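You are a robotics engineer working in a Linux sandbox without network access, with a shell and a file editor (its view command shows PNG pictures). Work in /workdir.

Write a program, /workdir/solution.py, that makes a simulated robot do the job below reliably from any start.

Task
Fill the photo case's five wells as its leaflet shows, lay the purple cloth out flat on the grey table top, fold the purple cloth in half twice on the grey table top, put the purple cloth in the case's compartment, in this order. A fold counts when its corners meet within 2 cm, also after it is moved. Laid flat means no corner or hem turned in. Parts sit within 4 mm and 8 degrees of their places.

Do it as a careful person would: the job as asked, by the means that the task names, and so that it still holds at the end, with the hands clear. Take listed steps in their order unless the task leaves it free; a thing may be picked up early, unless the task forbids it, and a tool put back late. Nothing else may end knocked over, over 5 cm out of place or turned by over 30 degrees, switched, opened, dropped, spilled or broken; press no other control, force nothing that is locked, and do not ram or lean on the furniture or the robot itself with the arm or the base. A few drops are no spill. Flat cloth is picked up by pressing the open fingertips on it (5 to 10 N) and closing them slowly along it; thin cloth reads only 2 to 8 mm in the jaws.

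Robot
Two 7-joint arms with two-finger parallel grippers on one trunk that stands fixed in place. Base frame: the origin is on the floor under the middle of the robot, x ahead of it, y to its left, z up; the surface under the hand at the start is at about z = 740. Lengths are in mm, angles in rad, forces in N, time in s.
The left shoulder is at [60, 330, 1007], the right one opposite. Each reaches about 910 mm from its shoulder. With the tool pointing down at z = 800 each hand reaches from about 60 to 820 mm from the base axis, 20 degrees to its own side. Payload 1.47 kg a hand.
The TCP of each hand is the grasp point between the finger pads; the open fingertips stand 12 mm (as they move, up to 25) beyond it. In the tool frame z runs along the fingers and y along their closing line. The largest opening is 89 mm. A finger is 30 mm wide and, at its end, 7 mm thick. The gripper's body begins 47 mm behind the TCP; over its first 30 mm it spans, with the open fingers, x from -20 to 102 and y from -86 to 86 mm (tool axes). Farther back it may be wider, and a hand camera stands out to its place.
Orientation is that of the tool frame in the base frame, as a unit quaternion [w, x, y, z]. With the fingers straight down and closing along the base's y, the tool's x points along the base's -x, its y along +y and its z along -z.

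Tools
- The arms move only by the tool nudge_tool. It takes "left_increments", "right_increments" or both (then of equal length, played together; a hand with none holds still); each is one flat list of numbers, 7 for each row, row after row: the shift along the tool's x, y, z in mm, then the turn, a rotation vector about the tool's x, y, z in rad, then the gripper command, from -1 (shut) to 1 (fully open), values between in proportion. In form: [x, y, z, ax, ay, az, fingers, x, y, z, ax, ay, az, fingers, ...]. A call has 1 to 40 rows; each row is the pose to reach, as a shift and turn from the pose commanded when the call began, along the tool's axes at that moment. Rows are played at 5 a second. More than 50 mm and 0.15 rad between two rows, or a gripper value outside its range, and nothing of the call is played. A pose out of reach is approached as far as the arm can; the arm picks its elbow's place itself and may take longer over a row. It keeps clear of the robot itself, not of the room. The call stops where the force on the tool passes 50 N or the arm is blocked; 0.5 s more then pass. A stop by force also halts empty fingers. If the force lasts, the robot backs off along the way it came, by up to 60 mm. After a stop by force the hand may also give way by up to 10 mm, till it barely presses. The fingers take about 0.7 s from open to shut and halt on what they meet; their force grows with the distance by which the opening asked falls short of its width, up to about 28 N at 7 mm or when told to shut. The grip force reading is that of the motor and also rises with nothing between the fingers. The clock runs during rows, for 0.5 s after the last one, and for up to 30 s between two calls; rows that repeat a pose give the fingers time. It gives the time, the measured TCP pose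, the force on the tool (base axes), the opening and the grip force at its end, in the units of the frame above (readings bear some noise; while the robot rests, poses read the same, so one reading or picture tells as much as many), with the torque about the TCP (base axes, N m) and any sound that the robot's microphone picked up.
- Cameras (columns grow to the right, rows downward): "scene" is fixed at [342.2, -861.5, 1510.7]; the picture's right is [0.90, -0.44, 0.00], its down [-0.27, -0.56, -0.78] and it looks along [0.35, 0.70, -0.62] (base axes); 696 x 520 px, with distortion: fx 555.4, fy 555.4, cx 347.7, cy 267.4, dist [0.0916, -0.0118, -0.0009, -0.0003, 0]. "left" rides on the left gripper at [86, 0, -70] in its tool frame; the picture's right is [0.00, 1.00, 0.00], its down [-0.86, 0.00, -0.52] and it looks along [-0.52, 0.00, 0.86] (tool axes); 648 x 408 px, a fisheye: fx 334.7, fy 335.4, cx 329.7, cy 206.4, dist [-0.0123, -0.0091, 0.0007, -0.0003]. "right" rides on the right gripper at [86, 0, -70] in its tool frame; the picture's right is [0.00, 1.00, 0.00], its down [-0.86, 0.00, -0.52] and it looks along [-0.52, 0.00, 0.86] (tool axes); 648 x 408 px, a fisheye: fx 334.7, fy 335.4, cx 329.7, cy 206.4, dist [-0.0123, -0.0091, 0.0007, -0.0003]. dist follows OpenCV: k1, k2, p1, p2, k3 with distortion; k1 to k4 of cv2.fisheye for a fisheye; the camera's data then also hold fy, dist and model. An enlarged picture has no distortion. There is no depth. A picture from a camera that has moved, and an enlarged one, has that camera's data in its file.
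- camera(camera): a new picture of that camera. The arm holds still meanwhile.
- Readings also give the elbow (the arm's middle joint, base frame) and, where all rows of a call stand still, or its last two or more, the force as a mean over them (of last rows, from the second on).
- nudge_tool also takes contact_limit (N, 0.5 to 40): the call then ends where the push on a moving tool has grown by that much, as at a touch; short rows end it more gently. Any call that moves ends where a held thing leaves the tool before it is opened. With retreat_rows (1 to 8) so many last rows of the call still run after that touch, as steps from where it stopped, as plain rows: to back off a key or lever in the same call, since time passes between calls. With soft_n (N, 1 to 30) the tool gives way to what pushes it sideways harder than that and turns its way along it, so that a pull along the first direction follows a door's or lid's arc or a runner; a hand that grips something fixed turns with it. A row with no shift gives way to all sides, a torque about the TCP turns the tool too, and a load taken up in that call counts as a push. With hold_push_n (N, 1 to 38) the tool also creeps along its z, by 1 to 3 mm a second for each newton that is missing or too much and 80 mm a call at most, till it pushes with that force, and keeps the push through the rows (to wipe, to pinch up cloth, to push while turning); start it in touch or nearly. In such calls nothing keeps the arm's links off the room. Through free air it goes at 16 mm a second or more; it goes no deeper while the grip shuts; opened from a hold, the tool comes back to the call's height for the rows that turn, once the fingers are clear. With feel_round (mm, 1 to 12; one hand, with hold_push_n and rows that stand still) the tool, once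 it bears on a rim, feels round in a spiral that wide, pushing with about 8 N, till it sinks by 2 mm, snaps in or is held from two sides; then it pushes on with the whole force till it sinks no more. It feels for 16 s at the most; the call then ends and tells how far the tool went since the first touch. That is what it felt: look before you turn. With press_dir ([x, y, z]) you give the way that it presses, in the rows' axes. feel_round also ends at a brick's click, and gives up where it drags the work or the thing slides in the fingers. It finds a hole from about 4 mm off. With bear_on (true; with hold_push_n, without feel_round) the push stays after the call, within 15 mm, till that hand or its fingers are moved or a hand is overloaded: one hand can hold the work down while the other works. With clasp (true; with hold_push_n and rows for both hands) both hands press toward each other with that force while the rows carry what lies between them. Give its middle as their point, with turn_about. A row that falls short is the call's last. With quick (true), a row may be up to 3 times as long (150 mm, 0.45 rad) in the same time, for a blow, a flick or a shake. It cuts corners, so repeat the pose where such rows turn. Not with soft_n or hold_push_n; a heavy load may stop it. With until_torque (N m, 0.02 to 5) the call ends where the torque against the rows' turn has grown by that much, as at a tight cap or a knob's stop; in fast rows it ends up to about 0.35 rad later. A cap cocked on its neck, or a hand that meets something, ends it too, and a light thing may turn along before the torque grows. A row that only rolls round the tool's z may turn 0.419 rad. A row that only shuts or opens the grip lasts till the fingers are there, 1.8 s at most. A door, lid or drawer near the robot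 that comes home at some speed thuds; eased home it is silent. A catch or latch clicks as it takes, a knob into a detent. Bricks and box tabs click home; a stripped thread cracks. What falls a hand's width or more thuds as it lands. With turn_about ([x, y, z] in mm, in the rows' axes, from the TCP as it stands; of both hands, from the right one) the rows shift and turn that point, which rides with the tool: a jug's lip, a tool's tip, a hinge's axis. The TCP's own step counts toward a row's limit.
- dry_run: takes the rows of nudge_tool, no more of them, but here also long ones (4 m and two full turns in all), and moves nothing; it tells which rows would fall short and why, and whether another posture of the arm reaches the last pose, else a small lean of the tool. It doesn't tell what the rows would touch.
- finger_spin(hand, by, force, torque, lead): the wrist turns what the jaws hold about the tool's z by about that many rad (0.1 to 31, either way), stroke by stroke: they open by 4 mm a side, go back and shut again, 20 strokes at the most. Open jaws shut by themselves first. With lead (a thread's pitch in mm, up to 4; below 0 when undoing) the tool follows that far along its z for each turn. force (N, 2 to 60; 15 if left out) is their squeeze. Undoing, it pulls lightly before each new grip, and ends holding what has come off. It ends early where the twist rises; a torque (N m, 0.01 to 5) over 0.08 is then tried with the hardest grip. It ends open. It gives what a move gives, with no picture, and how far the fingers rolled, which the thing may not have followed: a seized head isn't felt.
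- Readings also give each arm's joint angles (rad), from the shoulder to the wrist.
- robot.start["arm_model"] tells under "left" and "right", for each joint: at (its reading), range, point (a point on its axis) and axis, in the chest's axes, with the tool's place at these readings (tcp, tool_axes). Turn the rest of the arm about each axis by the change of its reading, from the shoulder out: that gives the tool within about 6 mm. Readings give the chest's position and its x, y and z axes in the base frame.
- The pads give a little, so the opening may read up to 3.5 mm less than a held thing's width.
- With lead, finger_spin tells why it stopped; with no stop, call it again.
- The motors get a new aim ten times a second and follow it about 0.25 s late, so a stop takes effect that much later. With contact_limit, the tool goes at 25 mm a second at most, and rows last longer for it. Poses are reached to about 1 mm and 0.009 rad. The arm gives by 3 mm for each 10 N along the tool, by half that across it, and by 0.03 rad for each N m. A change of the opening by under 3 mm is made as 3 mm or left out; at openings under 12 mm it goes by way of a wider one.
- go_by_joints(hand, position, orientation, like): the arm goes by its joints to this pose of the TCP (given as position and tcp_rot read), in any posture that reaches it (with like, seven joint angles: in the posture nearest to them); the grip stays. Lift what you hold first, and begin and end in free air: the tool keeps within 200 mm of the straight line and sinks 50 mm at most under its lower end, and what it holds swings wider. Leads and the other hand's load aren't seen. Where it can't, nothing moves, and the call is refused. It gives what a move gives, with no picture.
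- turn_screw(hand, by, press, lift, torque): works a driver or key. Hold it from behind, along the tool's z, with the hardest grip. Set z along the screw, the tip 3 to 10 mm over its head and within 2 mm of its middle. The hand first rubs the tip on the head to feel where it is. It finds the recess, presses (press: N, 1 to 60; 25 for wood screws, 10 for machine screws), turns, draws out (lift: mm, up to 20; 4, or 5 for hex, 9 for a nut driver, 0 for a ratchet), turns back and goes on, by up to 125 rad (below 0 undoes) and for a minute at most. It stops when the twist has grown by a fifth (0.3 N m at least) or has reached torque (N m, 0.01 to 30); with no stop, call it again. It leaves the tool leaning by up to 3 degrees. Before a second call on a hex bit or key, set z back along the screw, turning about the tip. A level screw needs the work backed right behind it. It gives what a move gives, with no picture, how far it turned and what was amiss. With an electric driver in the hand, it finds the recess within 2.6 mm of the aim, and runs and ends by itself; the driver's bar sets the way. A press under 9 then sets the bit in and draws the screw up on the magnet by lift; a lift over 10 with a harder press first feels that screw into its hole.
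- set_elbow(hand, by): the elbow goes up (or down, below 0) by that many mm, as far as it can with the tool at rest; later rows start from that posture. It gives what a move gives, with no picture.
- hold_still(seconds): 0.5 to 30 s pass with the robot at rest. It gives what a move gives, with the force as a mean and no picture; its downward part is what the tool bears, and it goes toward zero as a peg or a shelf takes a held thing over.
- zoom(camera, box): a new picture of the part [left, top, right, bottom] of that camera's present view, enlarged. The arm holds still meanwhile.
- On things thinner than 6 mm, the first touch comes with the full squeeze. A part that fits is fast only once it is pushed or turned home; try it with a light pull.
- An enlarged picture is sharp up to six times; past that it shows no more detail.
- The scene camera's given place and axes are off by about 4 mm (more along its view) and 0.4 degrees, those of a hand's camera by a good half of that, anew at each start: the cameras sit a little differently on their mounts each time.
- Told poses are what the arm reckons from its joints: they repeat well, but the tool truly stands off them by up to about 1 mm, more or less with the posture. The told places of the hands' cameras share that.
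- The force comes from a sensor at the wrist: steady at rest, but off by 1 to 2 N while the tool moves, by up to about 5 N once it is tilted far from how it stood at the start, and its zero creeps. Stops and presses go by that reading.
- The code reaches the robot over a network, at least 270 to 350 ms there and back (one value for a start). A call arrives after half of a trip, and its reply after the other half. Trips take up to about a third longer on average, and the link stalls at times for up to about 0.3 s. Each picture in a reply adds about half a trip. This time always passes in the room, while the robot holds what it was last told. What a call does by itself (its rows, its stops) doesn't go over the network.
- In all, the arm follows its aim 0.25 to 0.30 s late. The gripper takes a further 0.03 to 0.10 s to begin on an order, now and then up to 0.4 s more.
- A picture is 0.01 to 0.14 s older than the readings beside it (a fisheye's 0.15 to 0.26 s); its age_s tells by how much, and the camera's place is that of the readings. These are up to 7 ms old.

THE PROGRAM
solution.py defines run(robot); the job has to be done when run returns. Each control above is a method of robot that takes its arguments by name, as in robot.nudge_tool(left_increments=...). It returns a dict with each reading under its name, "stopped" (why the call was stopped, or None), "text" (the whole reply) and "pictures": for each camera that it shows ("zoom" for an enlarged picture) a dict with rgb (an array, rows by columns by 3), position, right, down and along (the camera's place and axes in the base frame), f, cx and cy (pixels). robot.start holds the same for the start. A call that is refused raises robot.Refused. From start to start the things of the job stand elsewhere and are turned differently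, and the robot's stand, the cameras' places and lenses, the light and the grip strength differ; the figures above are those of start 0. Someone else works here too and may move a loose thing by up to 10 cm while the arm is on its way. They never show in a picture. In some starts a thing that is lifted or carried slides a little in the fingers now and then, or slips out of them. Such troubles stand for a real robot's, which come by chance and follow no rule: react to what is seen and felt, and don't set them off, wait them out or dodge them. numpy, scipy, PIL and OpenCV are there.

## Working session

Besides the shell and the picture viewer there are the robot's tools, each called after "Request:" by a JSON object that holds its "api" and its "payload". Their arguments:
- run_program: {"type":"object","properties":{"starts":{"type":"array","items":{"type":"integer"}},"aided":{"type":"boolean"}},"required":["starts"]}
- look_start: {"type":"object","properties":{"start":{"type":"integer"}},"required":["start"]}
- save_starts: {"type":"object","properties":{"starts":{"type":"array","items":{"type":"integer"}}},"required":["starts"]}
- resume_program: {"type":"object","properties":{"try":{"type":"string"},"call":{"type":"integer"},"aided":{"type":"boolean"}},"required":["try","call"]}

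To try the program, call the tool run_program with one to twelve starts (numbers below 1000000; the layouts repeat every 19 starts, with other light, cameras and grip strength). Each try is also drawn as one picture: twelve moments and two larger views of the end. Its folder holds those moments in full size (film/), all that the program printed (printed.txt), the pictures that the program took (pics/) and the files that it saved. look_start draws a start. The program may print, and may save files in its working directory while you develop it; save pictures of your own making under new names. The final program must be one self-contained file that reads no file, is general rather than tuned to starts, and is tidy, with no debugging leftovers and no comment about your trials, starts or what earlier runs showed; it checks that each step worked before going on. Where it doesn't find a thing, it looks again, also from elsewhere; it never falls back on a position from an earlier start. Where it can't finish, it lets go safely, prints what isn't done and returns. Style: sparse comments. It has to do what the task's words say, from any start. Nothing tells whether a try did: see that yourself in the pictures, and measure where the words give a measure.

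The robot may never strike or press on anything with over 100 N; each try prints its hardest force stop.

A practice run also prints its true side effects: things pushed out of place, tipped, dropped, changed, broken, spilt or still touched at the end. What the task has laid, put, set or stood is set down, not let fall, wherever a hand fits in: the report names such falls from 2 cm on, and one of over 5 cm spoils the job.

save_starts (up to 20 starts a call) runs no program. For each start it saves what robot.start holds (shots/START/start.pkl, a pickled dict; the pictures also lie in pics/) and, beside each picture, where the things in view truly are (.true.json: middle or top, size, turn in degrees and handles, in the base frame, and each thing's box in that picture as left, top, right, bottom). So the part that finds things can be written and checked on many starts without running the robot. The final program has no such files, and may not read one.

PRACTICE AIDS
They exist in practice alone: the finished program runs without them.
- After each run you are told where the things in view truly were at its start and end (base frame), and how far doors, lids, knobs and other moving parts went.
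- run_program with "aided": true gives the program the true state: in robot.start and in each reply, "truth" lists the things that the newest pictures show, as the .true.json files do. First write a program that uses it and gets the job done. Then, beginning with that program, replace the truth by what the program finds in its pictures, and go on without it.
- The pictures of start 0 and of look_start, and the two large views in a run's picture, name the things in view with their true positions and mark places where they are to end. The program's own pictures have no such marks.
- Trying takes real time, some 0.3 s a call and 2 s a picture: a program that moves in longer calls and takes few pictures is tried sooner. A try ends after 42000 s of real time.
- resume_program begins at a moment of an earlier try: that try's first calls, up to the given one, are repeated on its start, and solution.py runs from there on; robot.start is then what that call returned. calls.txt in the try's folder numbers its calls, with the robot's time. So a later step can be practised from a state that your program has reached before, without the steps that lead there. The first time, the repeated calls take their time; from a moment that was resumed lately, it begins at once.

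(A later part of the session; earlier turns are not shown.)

```bash
cd /workdir; cat src/parts.py
```

```text
# ---------------------------------------------------------------- filling the wells

CARRY_Z = TABLE_Z + 86


def upright_pitch(axis):
    """The pitch at which the tool holds a part upright, given the part's axis in the tool's axes."""
    return bearing([-axis[2], -axis[0]]) if abs(axis[1]) < 0.7 else 180.0


class Packer:
    def __init__(self, robot, room):
        self.robot, self.room, self.hand = robot, room, robot.right
        self.blocked = []

    # ---- looking

    def inspect(self, kind, guess, reach=30):
        """Fit the part in two close pictures from different sides."""
        robot, hand, views = self.robot, self.hand, []
        ground = CASE_TOP - WELL_DEPTH if norm(guess[:2] - self.room.well(kind)) < 15 else self.room.ground(guess)
        away, first = bearing(guess - hand.shoulder), hand.twist()
        try:
            poses = [hand.vantage(guess, 200, away + yaw) for yaw in (first, first + (70 if first < 180 else -70))]
        except GiveUp:
            return None
        for pose in poses:
            robot.travel(hand, *pose, MAX_OPENING)
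            views.append(robot.zoom(hand, guess, reach + 40))
        part = locate_part(views, kind, guess, reach, ground)
        say("  inspect", kind.name, part.centre, part.tilt, part.score * 100, Spy.me.truth.get(kind.name, {}).get("centre"))
        return part if part.score > (0.4 if kind is PUCK else 0.5) else None

    def find(self, kind, waiting):
        room = self.room
        leads = [room.parts[kind]] if kind in room.parts else []
        for attempt in range(7):
            for lead in leads:
                part = self.inspect(kind, lead.centre)
                if part and all(norm(part.centre - other.centre) > 25 for other in room.parts.values() if other.kind not in waiting):
                    room.parts[kind] = part
                    return part
                room.false_leads.append(lead)
            room.look_for_parts(waiting, attempt)
            leads = room.leads(kind)[:4]
        raise GiveUp(f"the {kind.name} was not found")

    def holds(self, held):
        return self.hand.width > held.girth() - 9

    def seated(self, kind):
        return Part(kind, at(self.room.well(kind), CASE_TOP - WELL_DEPTH + kind.height / 2), UP)

    def in_hand(self, expected):
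        """The held part in the tool's axes as the camera sees it, or None if it is gone."""
        hand = self.hand
        if not self.holds(expected):
            return None
        view = self.robot.zoom(hand, hand.pos + hand.rot @ expected.centre, 48)
        best = None
        for drop, swing in sorted(product((0, 7, 14), (0, -12, 12, -25, 25)), key=lambda slide: slide[0] + abs(slide[1])):
            guess = expected.moved(0, turn([0, 1, 0], swing)).moved(hand.pos - drop * UP, hand.rot)
            part = refine_part([view], guess, (4, 2.5, 1.5, 1), (4, 4, 4, 5, 5))
            best = part if best is None or part.score > best.score else best
            if best.score > 0.6:
                break
        held = best.moved(-hand.rot.T @ hand.pos, hand.rot.T)
        say("  held", held.centre - expected.centre, angle_between(held.axis, expected.axis), held.score * 100)
        return held if held.score > 0.35 else expected

    def unseated(self, kinds):
        """Those of the kinds that are not seen in their wells, neither in two pictures of all wells nor from close by."""
        room, first = self.room, self.hand.twist()
        views = [room.well_view(yaw) for yaw in (first, first + (90 if first < 180 else -90))]

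        def is_home(part, play):
            if part is None or part.score < 0.35:
                return False
            offset = part.centre - self.seated(part.kind).centre
            say("  seated?", part.kind.name, offset, part.tilt, part.score * 100)
            return norm(offset[:2]) < play and abs(offset[2]) < 4 and part.tilt < 2 * play

        fits = [refine_part(views, self.seated(kind), (6, 4, 2.5, 1.5), (20, 20, 20, 0.3, 0.3), WELL_DEPTH + 2) for kind in kinds]
        missing = [fit.kind for fit in fits if not is_home(fit, 5)]
        if missing:
            room.look_for_case()
        room.parts.update({kind: self.seated(kind) for kind in kinds})
        return [kind for kind in missing if not is_home(self.inspect(kind, self.seated(kind).centre, 14), 10)]

    # ---- planning

    def pose_for(self, held, base, yaw, tilt=0):
        """The tool's pose in which the part rests on that point, upright or tilted by so many degrees."""
        rot = tool_axes(yaw)
        rot = turn(np.cross(rot @ held.axis, UP), angle_between(rot @ held.axis, UP) - tilt) @ rot
        return base + UP * held.kind.resting_height(rot @ held.axis) - rot @ held.centre, rot

    def best_pose(self, poses, opening, skip):
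        """Of (cost, position, axes), the reachable one with the best mix of cost, clearance and short turn."""
        hand, other, ranked = self.hand, self.robot.left, []
        other_arm = Posture(other, other.pos, other.rot).balls
        for cost, position, rot in poses:
            if hand.reaches(position, rot) and hand.reaches(position + 85 * UP, rot):
                room = min(self.room.clearance(hand, position + rise * UP, rot, opening, skip) for rise in (0, 25))
                room = min(room, ball_gap(Posture(hand, position + 85 * UP - 60 * rot[:, 2], rot).balls, other_arm) - 60)
                cost += abs(Posture(hand, position, rot).roll - hand.roll) - 2 * min(room, 12) - 10 * min(room, 1.5)
                ranked.append((cost, position, rot, room))
        return min(ranked, key=lambda pose: pose[0], default=None)

    def grips_across(self, part):
        """Poses with their costs; a toppled part is best taken so that it can be stood up in one go."""
        reach, seat = tip_length(2 * part.kind.radius), self.seated(part.kind).foot
        if part.tilt < 12:
            for pitch in (0, -15, -30):
                rots = [tool_axes(yaw, pitch) for yaw in range(0, 360, 15)]
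                tips = part.foot + part.axis * (WELL_DEPTH + 3 - pitch / 4)
                if any(self.hand.reaches(tips - part.foot + seat - reach * rot[:, 2], rot, 0.01) for rot in rots):
                    yield from [(-pitch / 2, tips - reach * rot[:, 2], rot) for rot in rots]
            return
        yaws = range(0, 360, 45) if part.tilt > 168 else bearing(part.axis) + np.array([0, 180])
        heights = (8, 14, 21) if part.tilt > 125 else (21, 26, 31)
        for yaw, pitch, height, depth in product(yaws, range(44, -67, -11), heights, (0, 3, 6, 9)):
            rot = tool_axes(yaw, pitch)
            tips = part.foot + height * part.axis + depth * rot[:, 2]
            cost = np.interp(upright_pitch(rot.T @ part.axis), (-160, -150, -80, -69, -45, 15, 35, 42, 125, 132),
                             (55, 35, 35, 8, 0, 0, 8, 35, 35, 55))
            if tips[2] - 15 * abs(rot[2, 0]) > TABLE_Z - 3:
                yield cost + abs(height - part.kind.height / 2) / 3 - 2.2 * depth, tips - reach * rot[:, 2], rot

    def grips_endwise(self, part):
        for side, pitch, depth in product((90, -90) if abs(part.tilt - 90) < 12 else (), (0, -20, 20), (0, 4, 8)):
            rot = tool_axes(bearing(part.axis) + side, pitch)
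            yield 35 + abs(pitch) / 5 - 2.2 * depth, part.centre + (depth - tip_length(part.kind.height)) * rot[:, 2], rot

    def plan_grasp(self, part):
        plans = []
        for (grips, girth), margin in product(((self.grips_across, 2 * part.kind.radius), (self.grips_endwise, part.kind.height)), (18, 9)):
            poses = [(cost + 20 * sum(norm(position - place) < 8 and norm(rot - axes) < 0.1 for place, axes in self.blocked), position, rot)
                     for cost, position, rot in grips(part)]
            best = self.best_pose(poses, girth + margin, part.kind)
            if best:
                plans.append((*best, girth + margin))
                if best[3] > 2.5:
                    break
        return min(plans, key=lambda plan: plan[0])[1:] if plans else None

    def free_spots(self):
        room, shoulder = self.room, self.hand.shoulder[:2]
        spots = lattice(*FIELD, 25).reshape(-1, 2)
        gaps = [-room.table.gap(spots) - 15] + [thing.gap(spots) for thing in (room.case, room.board, room.heap) if thing]
        gaps += [np.linalg.norm(spots - part.centre[:2], axis=1) - 40 for part in room.parts.values()]
        gaps = np.min(gaps + ([room.leaflet.gap(spots) - 40] if room.leaflet else []), axis=0)
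        reach = np.linalg.norm(spots - shoulder, axis=1)
        good = (gaps > 32) & (reach > 250) & (reach < 670)
        return spots[good][np.argsort((np.abs(reach - 500) / 8 - np.minimum(gaps, 70) + np.maximum(spots[:, 1], 0) / 5)[good])]

    def resting_places(self, held):
        """Free points of the table with a yaw and a tilt: the part's foot down if the grip allows, else its side or its head."""
        def can_be_stood_up(part):
            plan = self.plan_grasp(part)
            return plan and -72 < upright_pitch(plan[1].T @ part.axis) < 36

        for tilt, spot in product((0, 90, 180), at(self.free_spots()[:40], TABLE_Z)):
            for sector in range(0, 360, 90 if tilt == 90 else 360):
                yaws = range(sector, sector + (90 if tilt == 90 else 360), 18)
                pose = self.best_pose([(0, *self.pose_for(held, spot + 6 * UP, yaw, tilt)) for yaw in yaws], held.girth() + 10, held.kind)
                if pose and pose[3] > 4 and (tilt != 90 or can_be_stood_up(held.moved(pose[1] - 6 * UP, pose[2]))):
                    yield spot, bearing(pose[2][:, 1]) - 90, tilt

    # ---- moving

    def pick(self, part):
        """Grip the part and lift it; gives it in the tool's axes, or None."""
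        robot, hand, kind = self.robot, self.hand, part.kind
        plan = self.plan_grasp(part)
        if plan is None:
            raise GiveUp(f"the {kind.name} cannot be gripped where it is")
        position, rot, _, opening = plan
        say("  grasp", position, bearing(rot[:, 1]) - 90, angle_between(rot[:, 2], -UP), plan[2], opening)
        del self.room.parts[kind]
        robot.travel(hand, position + UP * (kind.height - 5), rot, opening)
        touched = not robot.move(hand, position, speed=25, contact_limit=5)
        if norm(hand.pos - position) < 5 and norm(hand.rot - rot) < 0.15:
            if touched:
                robot.move(hand, hand.pos + 1.5 * UP, settle=0)
            seen = refine_part([robot.zoom(hand, part.centre, 48)], part, (3, 1.5, 1), (3, 3, 3, 3, 3))
            say("  at grip", seen.centre - part.centre, seen.score * 100)
            if seen.score > 0.3:
                robot.grip([hand], part.girth(rot[:, 1]) - 10, rows=3, settle=2)
                held = part.moved(-hand.rot.T @ hand.pos, hand.rot.T)
                if abs(hand.width - held.girth()) < 5:
                    robot.move(hand, hand.pos + UP * (CARRY_Z - part.centre[2] + kind.resting_height(part.axis)), speed=150)
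                    return Part(kind, held.centre * [1, 0, 1], held.axis * [1, round(abs(held.axis[1])), 1])
                robot.grip([hand], opening)
        self.blocked.append((position, rot))
        robot.move(hand, hand.pos + 70 * UP, speed=150)
        return None

    def let_go(self, held, back):
        self.robot.grip([self.hand], held.girth() + 10, rows=3, settle=2)
        self.robot.move(self.hand, self.hand.pos + back, speed=120, settle=0)

    def set_down(self, held):
        """Put the part on the table, from where it can be gripped better."""
        robot, hand = self.robot, self.hand
        for spot, yaw, tilt in islice(self.resting_places(held), 4):
            position, rot = self.pose_for(held, spot, yaw, tilt)
            say("  stand at", spot, yaw, tilt, angle_between(rot[:, 2], -UP))
            robot.travel(hand, position + 116 * UP, rot, floor=TABLE_Z + 170)
            robot.untangle(hand)
            robot.move(hand, position + 46 * UP, rot, speed=25, contact_limit=8)
            held = self.in_hand(held)
            if held is None:
                return
            position, rot = self.pose_for(held, spot, yaw, tilt)
            if robot.move(hand, position + 20 * UP, rot):
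                robot.move(hand, position - 6 * UP, speed=15, contact_limit=2.5)
            if norm(hand.pos - position) < 12:
                self.room.parts[held.kind] = held.moved(position, rot)
                self.let_go(held, 25 * UP - 60 * hand.rot[:, 2])
                robot.move(hand, hand.pos + 120 * UP, settle=0)
                return
        raise GiveUp(f"there is no room to set the {held.kind.name} down")

    def insert(self, held):
        """Put the held part in its well; False if it was lost on the way."""
        robot, hand, room, kind = self.robot, self.hand, self.room, held.kind
        for _ in range(5):
            seat = self.seated(kind).foot
            pose = self.best_pose([(0, *self.pose_for(held, seat + 10 * UP, yaw)) for yaw in range(0, 360, 15)], 2 * kind.radius + 10, kind)
            if pose is None:
                break
            yaw = bearing(pose[2][:, 1]) - 90
            position, rot = self.pose_for(held, at(seat[:2] + (kind.radius - 4) * heading(yaw), CARRY_Z), yaw)
            robot.travel(hand, position, rot, floor=position[2])
            held = self.in_hand(held)
            if held is None:
                room.parts[kind] = self.seated(kind)
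                return False
            xy = refine_well(robot.zoom(hand, at(seat, CASE_TOP), kind.radius + 18), seat[:2], kind.radius + WELL_PLAY)
            if xy is None:
                room.look_for_case()
                continue
            say("  well", xy - seat[:2])
            room.wells[kind] = room.case.local(xy)
            position, rot = self.pose_for(held, at(xy, seat[2]), yaw)
            robot.move(hand, position + (WELL_DEPTH + 12) * UP, rot, speed=120)
            robot.move(hand, position - 4 * UP, rot, speed=15, contact_limit=3)
            say("  depth", hand.pos[2] - position[2])
            if self.holds(held) and WELL_DEPTH - 4 < hand.pos[2] - position[2] < WELL_DEPTH + 3:
                robot.grip([hand], hand.opening, settle=3, hold_push_n=6, feel_round=3)
            if not self.holds(held) or hand.pos[2] - position[2] < 6:
                self.let_go(held, 60 * UP)
                return True
            robot.move(hand, hand.pos + 40 * UP, speed=100)
        self.set_down(held)
        return False

    def pack(self, kind, waiting):
        for _ in range(8):
            held = self.pick(self.find(kind, waiting))
            if held and not -35 < upright_pitch(held.axis) < 15:
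                self.set_down(held)
            elif held and self.insert(held):
                return
        raise GiveUp(f"the {kind.name} could not be put in its well")

    def fill(self, waiting):
        for _ in range(10):
            if not waiting:
                return
            kind, *later = waiting
            self.pack(kind, waiting)
            waiting = self.unseated([other for other in KINDS if other not in later]) + later
        raise GiveUp("the parts do not stay in their wells")

    def make_room(self):
        """Slide the case aside a little if the cloth would not fit between it and the table's left edge."""
        robot, hand, room, case = self.robot, self.hand, self.room, self.room.case

        def spare(box):
            return room.table.corners()[:, 1].max() - box.corners()[:, 1].max() - CLOTH_SIDE

        places = [Box(case.centre - [0, shift], case.yaw + swing, *CASE_SIZE) for shift in (10, 25, 40) for swing in range(-20, 21, 5)]
        places = [box for box in places if all(thing.gap(box.outline()).min() > 10 for thing in room.furniture()[1:])]
        pose = self.best_pose([(0, at(case.point([along, 106 * side]), CASE_FLOOR + 5 + tip_length(0)), tool_axes(case.yaw + flip))
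                               for along, side, flip in product((-20, 10), (1, -1), (0, 180))], 36, None)
        if spare(case) > 18 or not places or pose is None or pose[3] < 2:
            return
        goal, (_, position, rot, _) = max(places, key=spare), pose
        say("  make room", spare(case), spare(goal), goal.centre, goal.yaw)
        robot.travel(hand, position + 30 * UP, rot, 36)
        if robot.move(hand, position, speed=25, contact_limit=5):
            robot.grip([hand], 0, rows=4, settle=2)
            robot.move(hand, at(goal.point(case.local(position)), position[2]), turn(UP, goal.yaw - case.yaw) @ rot, speed=20, contact_limit=20)
            robot.grip([hand], 36, rows=2)
        robot.move(hand, hand.pos + 70 * UP, speed=150)
        room.look_for_case()
```

```bash
cd /workdir; sed -n 1,200p runs/072_start395/log.txt | cut -c1-220 | awk '/^\[5[0-9]\]/{p=1} p' | head -90
```

```text
[50] zoom {camera: right, box: [270.0, 125.0, 394.0, 248.0]} real=1.6/104
  well [0.0, 0.7]
[51] {right: 4} real=2.0/106 t=92.8 R[594.0,-160.1,823.7] F[-0.1,0.1,-1.1] w37.6 q[0.1,0.6,0.4,1.6,-0.5,1.1,2.5]
[52] {right: 11, contact_limit: 3} real=3.1/109 t=95.7 R[594.9,-159.6,798.0] F[-0.3,0.0,-0.2] w37.6 q[0.1,0.7,0.3,1.6,-0.5,1.1,2.5] !! ["stopped in row 11 (right hand): the force on the tool changed by as much as was ask
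  depth 0.3
[53] {right: 5} real=2.1/111 t=97.7 R[595.0,-159.6,798.0] F[-0.2,-0.1,-0.4] w48.8 q[0.1,0.7,0.3,1.6,-0.5,1.1,2.5]
[54] {right: 3} real=0.9/112 t=99.2 R[594.9,-159.5,858.0] F[-0.3,-0.2,-0.6] w48.8 q[0.1,0.6,0.4,1.6,-0.4,1.2,2.4]
[55] {right: 5} real=1.1/114 t=101.0 R[573.0,-130.6,966.9] F[-0.2,0.0,-0.3] w48.8 q[0.1,0.4,0.4,1.5,-0.3,1.4,2.4]
[56] zoom {camera: right, box: [196.0, 21.0, 463.0, 283.0]} real=1.3/115
[57] {right: 12} real=2.2/117 t=104.7 R[539.4,-153.3,966.8] F[-0.1,-0.1,-0.3] w48.8 q[-0.1,0.0,0.5,2.1,-0.2,0.9,0.7]
[58] zoom {camera: right, box: [195.0, 20.0, 463.0, 283.0]} real=1.0/118
  seated? puck light [1.1, 1.5, 1.3] 0.2 79.5
  seated? macro lens [1.0, -0.9, -11.0] 0.4 51.6
[59] {right: 14} real=2.5/121 t=108.8 R[464.0,-230.6,1200.7] F[0.0,0.1,-0.5] w48.8 q[-0.2,-0.2,0.1,1.6,0.4,1.7,-1.6]
[60] camera {camera: right} real=1.5/122
  room [597.5, -10.0] [463.9, -126.0] 162.7 [281.0, 97.9]
[61] {right: 9} real=2.1/125 t=112.4 R[592.6,-177.7,886.0] F[-0.1,-0.2,-0.3] w88.3 q[0.0,0.4,0.3,1.8,-0.1,1.0,-1.3]
[62] zoom {camera: right, box: [240.0, 67.0, 418.0, 243.0]} real=1.2/126
[63] {right: 10} real=2.0/128 t=115.7 R[581.4,-169.3,886.8] F[-0.2,-0.1,-0.7] w88.3 q[0.2,0.3,0.1,1.9,-0.0,1.0,-0.1]
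[64] zoom {camera: right, box: [242.0, 71.0, 418.0, 245.0]} real=1.4/129
  inspect macro lens [591.6, -167.5, 771.8] 9.3 67.4 [593.0, -167.0, 771.0]
  seated? macro lens [0.4, -2.0, 0.8] 9.3 67.4
[65] {right: 8} real=3.8/140 t=122.3 R[298.3,-350.6,892.5] F[0.0,0.0,-0.6] w88.3 q[-0.0,-0.5,-0.1,2.7,-0.0,1.2,-0.1]
[66] zoom {camera: right, box: [217.0, 46.0, 443.0, 270.0]} real=1.6/141
[67] {right: 10} real=2.1/144 t=125.6 R[306.3,-340.5,890.4] F[0.0,-0.2,-0.5] w88.3 q[-0.2,-0.5,0.2,2.7,0.1,1.2,1.1]
[68] zoom {camera: right, box: [217.0, 48.0, 443.0, 272.0]} real=1.0/145
  inspect ball head [279.9, -348.1, 778.1] 0.0 0.0 [339.0, -359.0, 777.0]
[69] {right: 21} real=4.3/151 t=132.8 R[438.5,-273.3,1128.2] F[0.0,0.1,-0.4] w88.3 q[0.4,-0.3,-0.3,1.9,0.2,1.5,-1.5]
[70] camera {camera: right} real=1.7/153
  spotted ball head [([338.0, -351.0], 30), ([600.0, -162.0], 38)]
  spotted putty pot [([434.0, -328.0], 78)]
  spotted lens spray [([398.0, -385.0], 63)]
[71] {right: 7} real=1.9/156 t=136.1 R[335.4,-361.7,897.0] F[-0.2,0.2,-0.3] w88.3 q[0.1,-0.6,-0.2,2.8,-0.2,1.0,-1.3]
[72] zoom {camera: right, box: [218.0, 47.0, 443.0, 269.0]} real=1.0/157
[73] {right: 10} real=1.8/159 t=139.4 R[326.5,-352.4,895.5] F[0.0,0.0,-0.3] w88.3 q[-0.1,-0.6,0.0,2.8,0.0,1.0,-0.2]
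[74] zoom {camera: right, box: [215.0, 47.0, 442.0, 270.0]} real=1.0/160
  inspect ball head [338.4, -358.8, 778.4] 0.2 80.5 [339.0, -359.0, 777.0]
  grasp [338.4, -358.8, 792.5] -165.0 0.0 20.3 47.0
[75] {right: 3} real=1.6/162 t=142.2 R[339.4,-358.8,844.3] F[-0.2,-0.1,-0.2] w46.7 q[-0.1,-0.5,0.0,2.9,0.0,0.7,-0.4]
[76] {right: 12, contact_limit: 5} real=2.3/164 t=145.5 R[338.0,-358.9,792.1] F[-0.2,0.0,-0.3] w46.7 q[-0.1,-0.3,0.0,2.9,0.0,0.5,-0.4]
[77] zoom {camera: right, box: [201.0, 155.0, 458.0, 404.0]} real=1.0/165
  at grip [-0.7, -0.5, -1.3] 88.9
[78] {right: 5} real=2.3/167 t=148.4 R[338.1,-359.0,792.3] F[0.0,-0.1,-0.1] w28.9 q[-0.1,-0.3,0.0,2.9,0.0,0.5,-0.4]
[79] {right: 4} real=1.9/169 t=150.0 R[337.9,-359.0,867.9] F[-0.1,0.0,-0.4] w18.8 q[-0.1,-0.5,0.0,2.8,0.0,0.8,-0.4] !! ['stopped in row 4 (right hand): the held thing left the tool; the commanded pose is now the measured
[80] {right: 7} real=2.1/172 t=152.4 R[528.6,-143.3,868.0] F[-0.1,-0.1,-0.3] w18.8 q[0.1,0.2,0.3,2.1,-0.1,0.9,0.2] !! ['heard: thud']
[81] {right: 3} real=1.4/173 t=154.4 R[526.8,-145.2,895.8] F[-0.1,0.0,-0.4] w88.3 q[0.1,0.2,0.3,2.0,-0.1,0.9,0.2]
[82] zoom {camera: right, box: [215.0, 47.0, 441.0, 270.0]} real=1.1/174
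[83] {right: 10} real=2.1/176 t=157.7 R[537.5,-151.6,895.4] F[-0.2,0.2,-0.3] w88.3 q[-0.0,0.2,0.4,2.0,-0.1,0.9,-1.0]
[84] zoom {camera: right, box: [216.0, 48.0, 442.0, 271.0]} real=0.9/177
  inspect ball head [538.3, -141.3, 780.0] 0.0 0.0 [267.0, -182.0, 28.0]
[85] {right: 7} real=4.4/192 t=166.2 R[438.6,-274.0,1128.1] F[0.1,0.3,-0.1] w88.3 q[-0.2,-0.3,0.1,1.9,0.3,1.6,-1.6]
[86] camera {camera: right} real=1.1/193
  spotted ball head [([598.0, -162.0], 37)]
  spotted putty pot [([434.0, -328.0], 79)]
  spotted lens spray [([398.0, -385.0], 65)]
[87] {right: 8} real=1.8/195 t=169.5 R[599.1,-173.7,908.5] F[0.0,0.1,-0.5] w88.3 q[0.0,0.4,0.3,1.7,-0.1,1.0,-1.4]
[88] zoom {camera: right, box: [217.0, 46.0, 444.0, 271.0]} real=1.1/196
[89] {right: 10} real=1.8/198 t=172.8 R[588.7,-167.7,909.7] F[-0.1,0.1,-0.3] w88.3 q[0.2,0.3,0.1,1.8,-0.1,1.0,-0.2]
[90] zoom {camera: right, box: [215.0, 49.0, 441.0, 271.0]} real=1.2/199
  inspect ball head [590.4, -165.8, 768.6] 171.2 53.0 [267.0, -182.0, 28.0]
[91] {right: 7} real=3.8/210 t=179.7 R[414.9,-210.7,1127.7] F[0.3,0.5,-0.3] w88.3 q[0.1,-0.5,0.2,2.2,0.0,1.3,0.3]
[92] camera {camera: right} real=1.5/211
  spotted ball head [([413.0, -356.0], 13), ([589.0, -165.0], 42)]
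  spotted putty pot [([435.0, -328.0], 75)]
  spotted lens spray [([400.0, -383.0], 59)]
[93] {right: 7} real=1.8/213 t=182.8 R[402.8,-351.5,892.6] F[0.2,0.1,-0.1] w88.3 q[-0.1,-0.3,-0.0,2.6,0.0,0.9,0.3]
[94] zoom {camera: right, box: [218.0, 48.0, 444.0, 271.0]} real=1.1/215
[95] {right: 10} real=2.0/217 t=186.1 R[405.7,-363.4,892.9] F[0.0,0.2,-0.1] w88.3 q[0.1,-0.3,-0.2,2.6,-0.1,0.9,-0.9]
[96] zoom {camera: right, box: [217.0, 48.0, 443.0, 271.0]} real=1.2/218
  inspect ball head [412.7, -355.9, 777.0] 0.0 0.0 [267.0, -182.0, 28.0]
[97] {right: 7} real=2.4/223 t=190.4 R[585.4,-175.9,908.1] F[-0.1,0.4,-0.3] w88.3 q[0.3,0.3,-0.0,1.8,0.0,1.0,-0.9]
[98] zoom {camera: right, box: [216.0, 47.0, 443.0, 272.0]} real=1.6/224
[99] {right: 10} real=1.9/226 t=193.8 R[577.4,-165.9,909.9] F[0.1,0.3,0.1] w88.3 q[0.4,0.3,-0.1,1.8,0.1,1.0,0.3]
[100] zoom {camera: right, box: [217.0, 48.0, 442.0, 270.0]} real=1.2/227
  inspect ball head [592.9, -162.4, 774.0] 177.5 48.3 [267.0, -182.0, 28.0]
[101] {right: 13} real=5.7/242 t=203.2 R[398.7,-266.0,1128.5] F[-0.1,0.3,-0.3] w88.3 q[0.5,-0.4,-0.1,2.0,-0.3,1.7,2.0]
[102] camera {camera: right} real=1.6/243
  spotted ball head [([435.0, -329.0], 12), ([590.0, -167.0], 32)]
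  spotted putty pot [([436.0, -331.0], 82)]
  spotted lens spray [([401.0, -385.0], 56)]
[103] {right: 7} real=1.9/246 t=206.4 R[437.2,-318.9,892.6] F[-0.1,0.5,-0.2] w88.3 q[0.4,-0.2,-0.3,2.5,-0.1,0.9,1.9]
[104] zoom {camera: right, box: [217.0, 50.0, 442.0, 273.0]} real=1.0/247
[105] {right: 10} real=2.0/249 t=209.7 R[425.5,-322.1,892.7] F[-0.1,0.3,-0.1] w88.3 q[0.5,-0.3,-0.5,2.5,-0.2,0.9,0.7]
[106] zoom {camera: right, box: [218.0, 46.0, 444.0, 269.0]} real=1.1/250
  inspect ball head [434.0, -328.5, 768.1] 165.1 39.3 [267.0, -182.0, 28.0]
[107] {right: 6} real=2.8/255 t=214.6 R[580.1,-166.2,912.3] F[0.1,0.2,0.0] w88.3 q[0.6,0.3,-0.4,1.8,0.1,1.0,0.5]
[108] zoom {camera: right, box: [215.0, 49.0, 440.0, 272.0]} real=1.3/256
[109] {right: 10} real=2.4/259 t=218.7 R[584.3,-176.5,911.9] F[0.0,0.2,0.0] w88.3 q[0.5,0.3,-0.2,1.8,0.1,1.0,-0.7]
[110] zoom {camera: right, box: [216.0, 48.0, 442.0, 271.0]} real=1.2/260
  inspect ball head [592.8, -166.9, 788.5] 153.8 48.9 [267.0, -182.0, 28.0]
```

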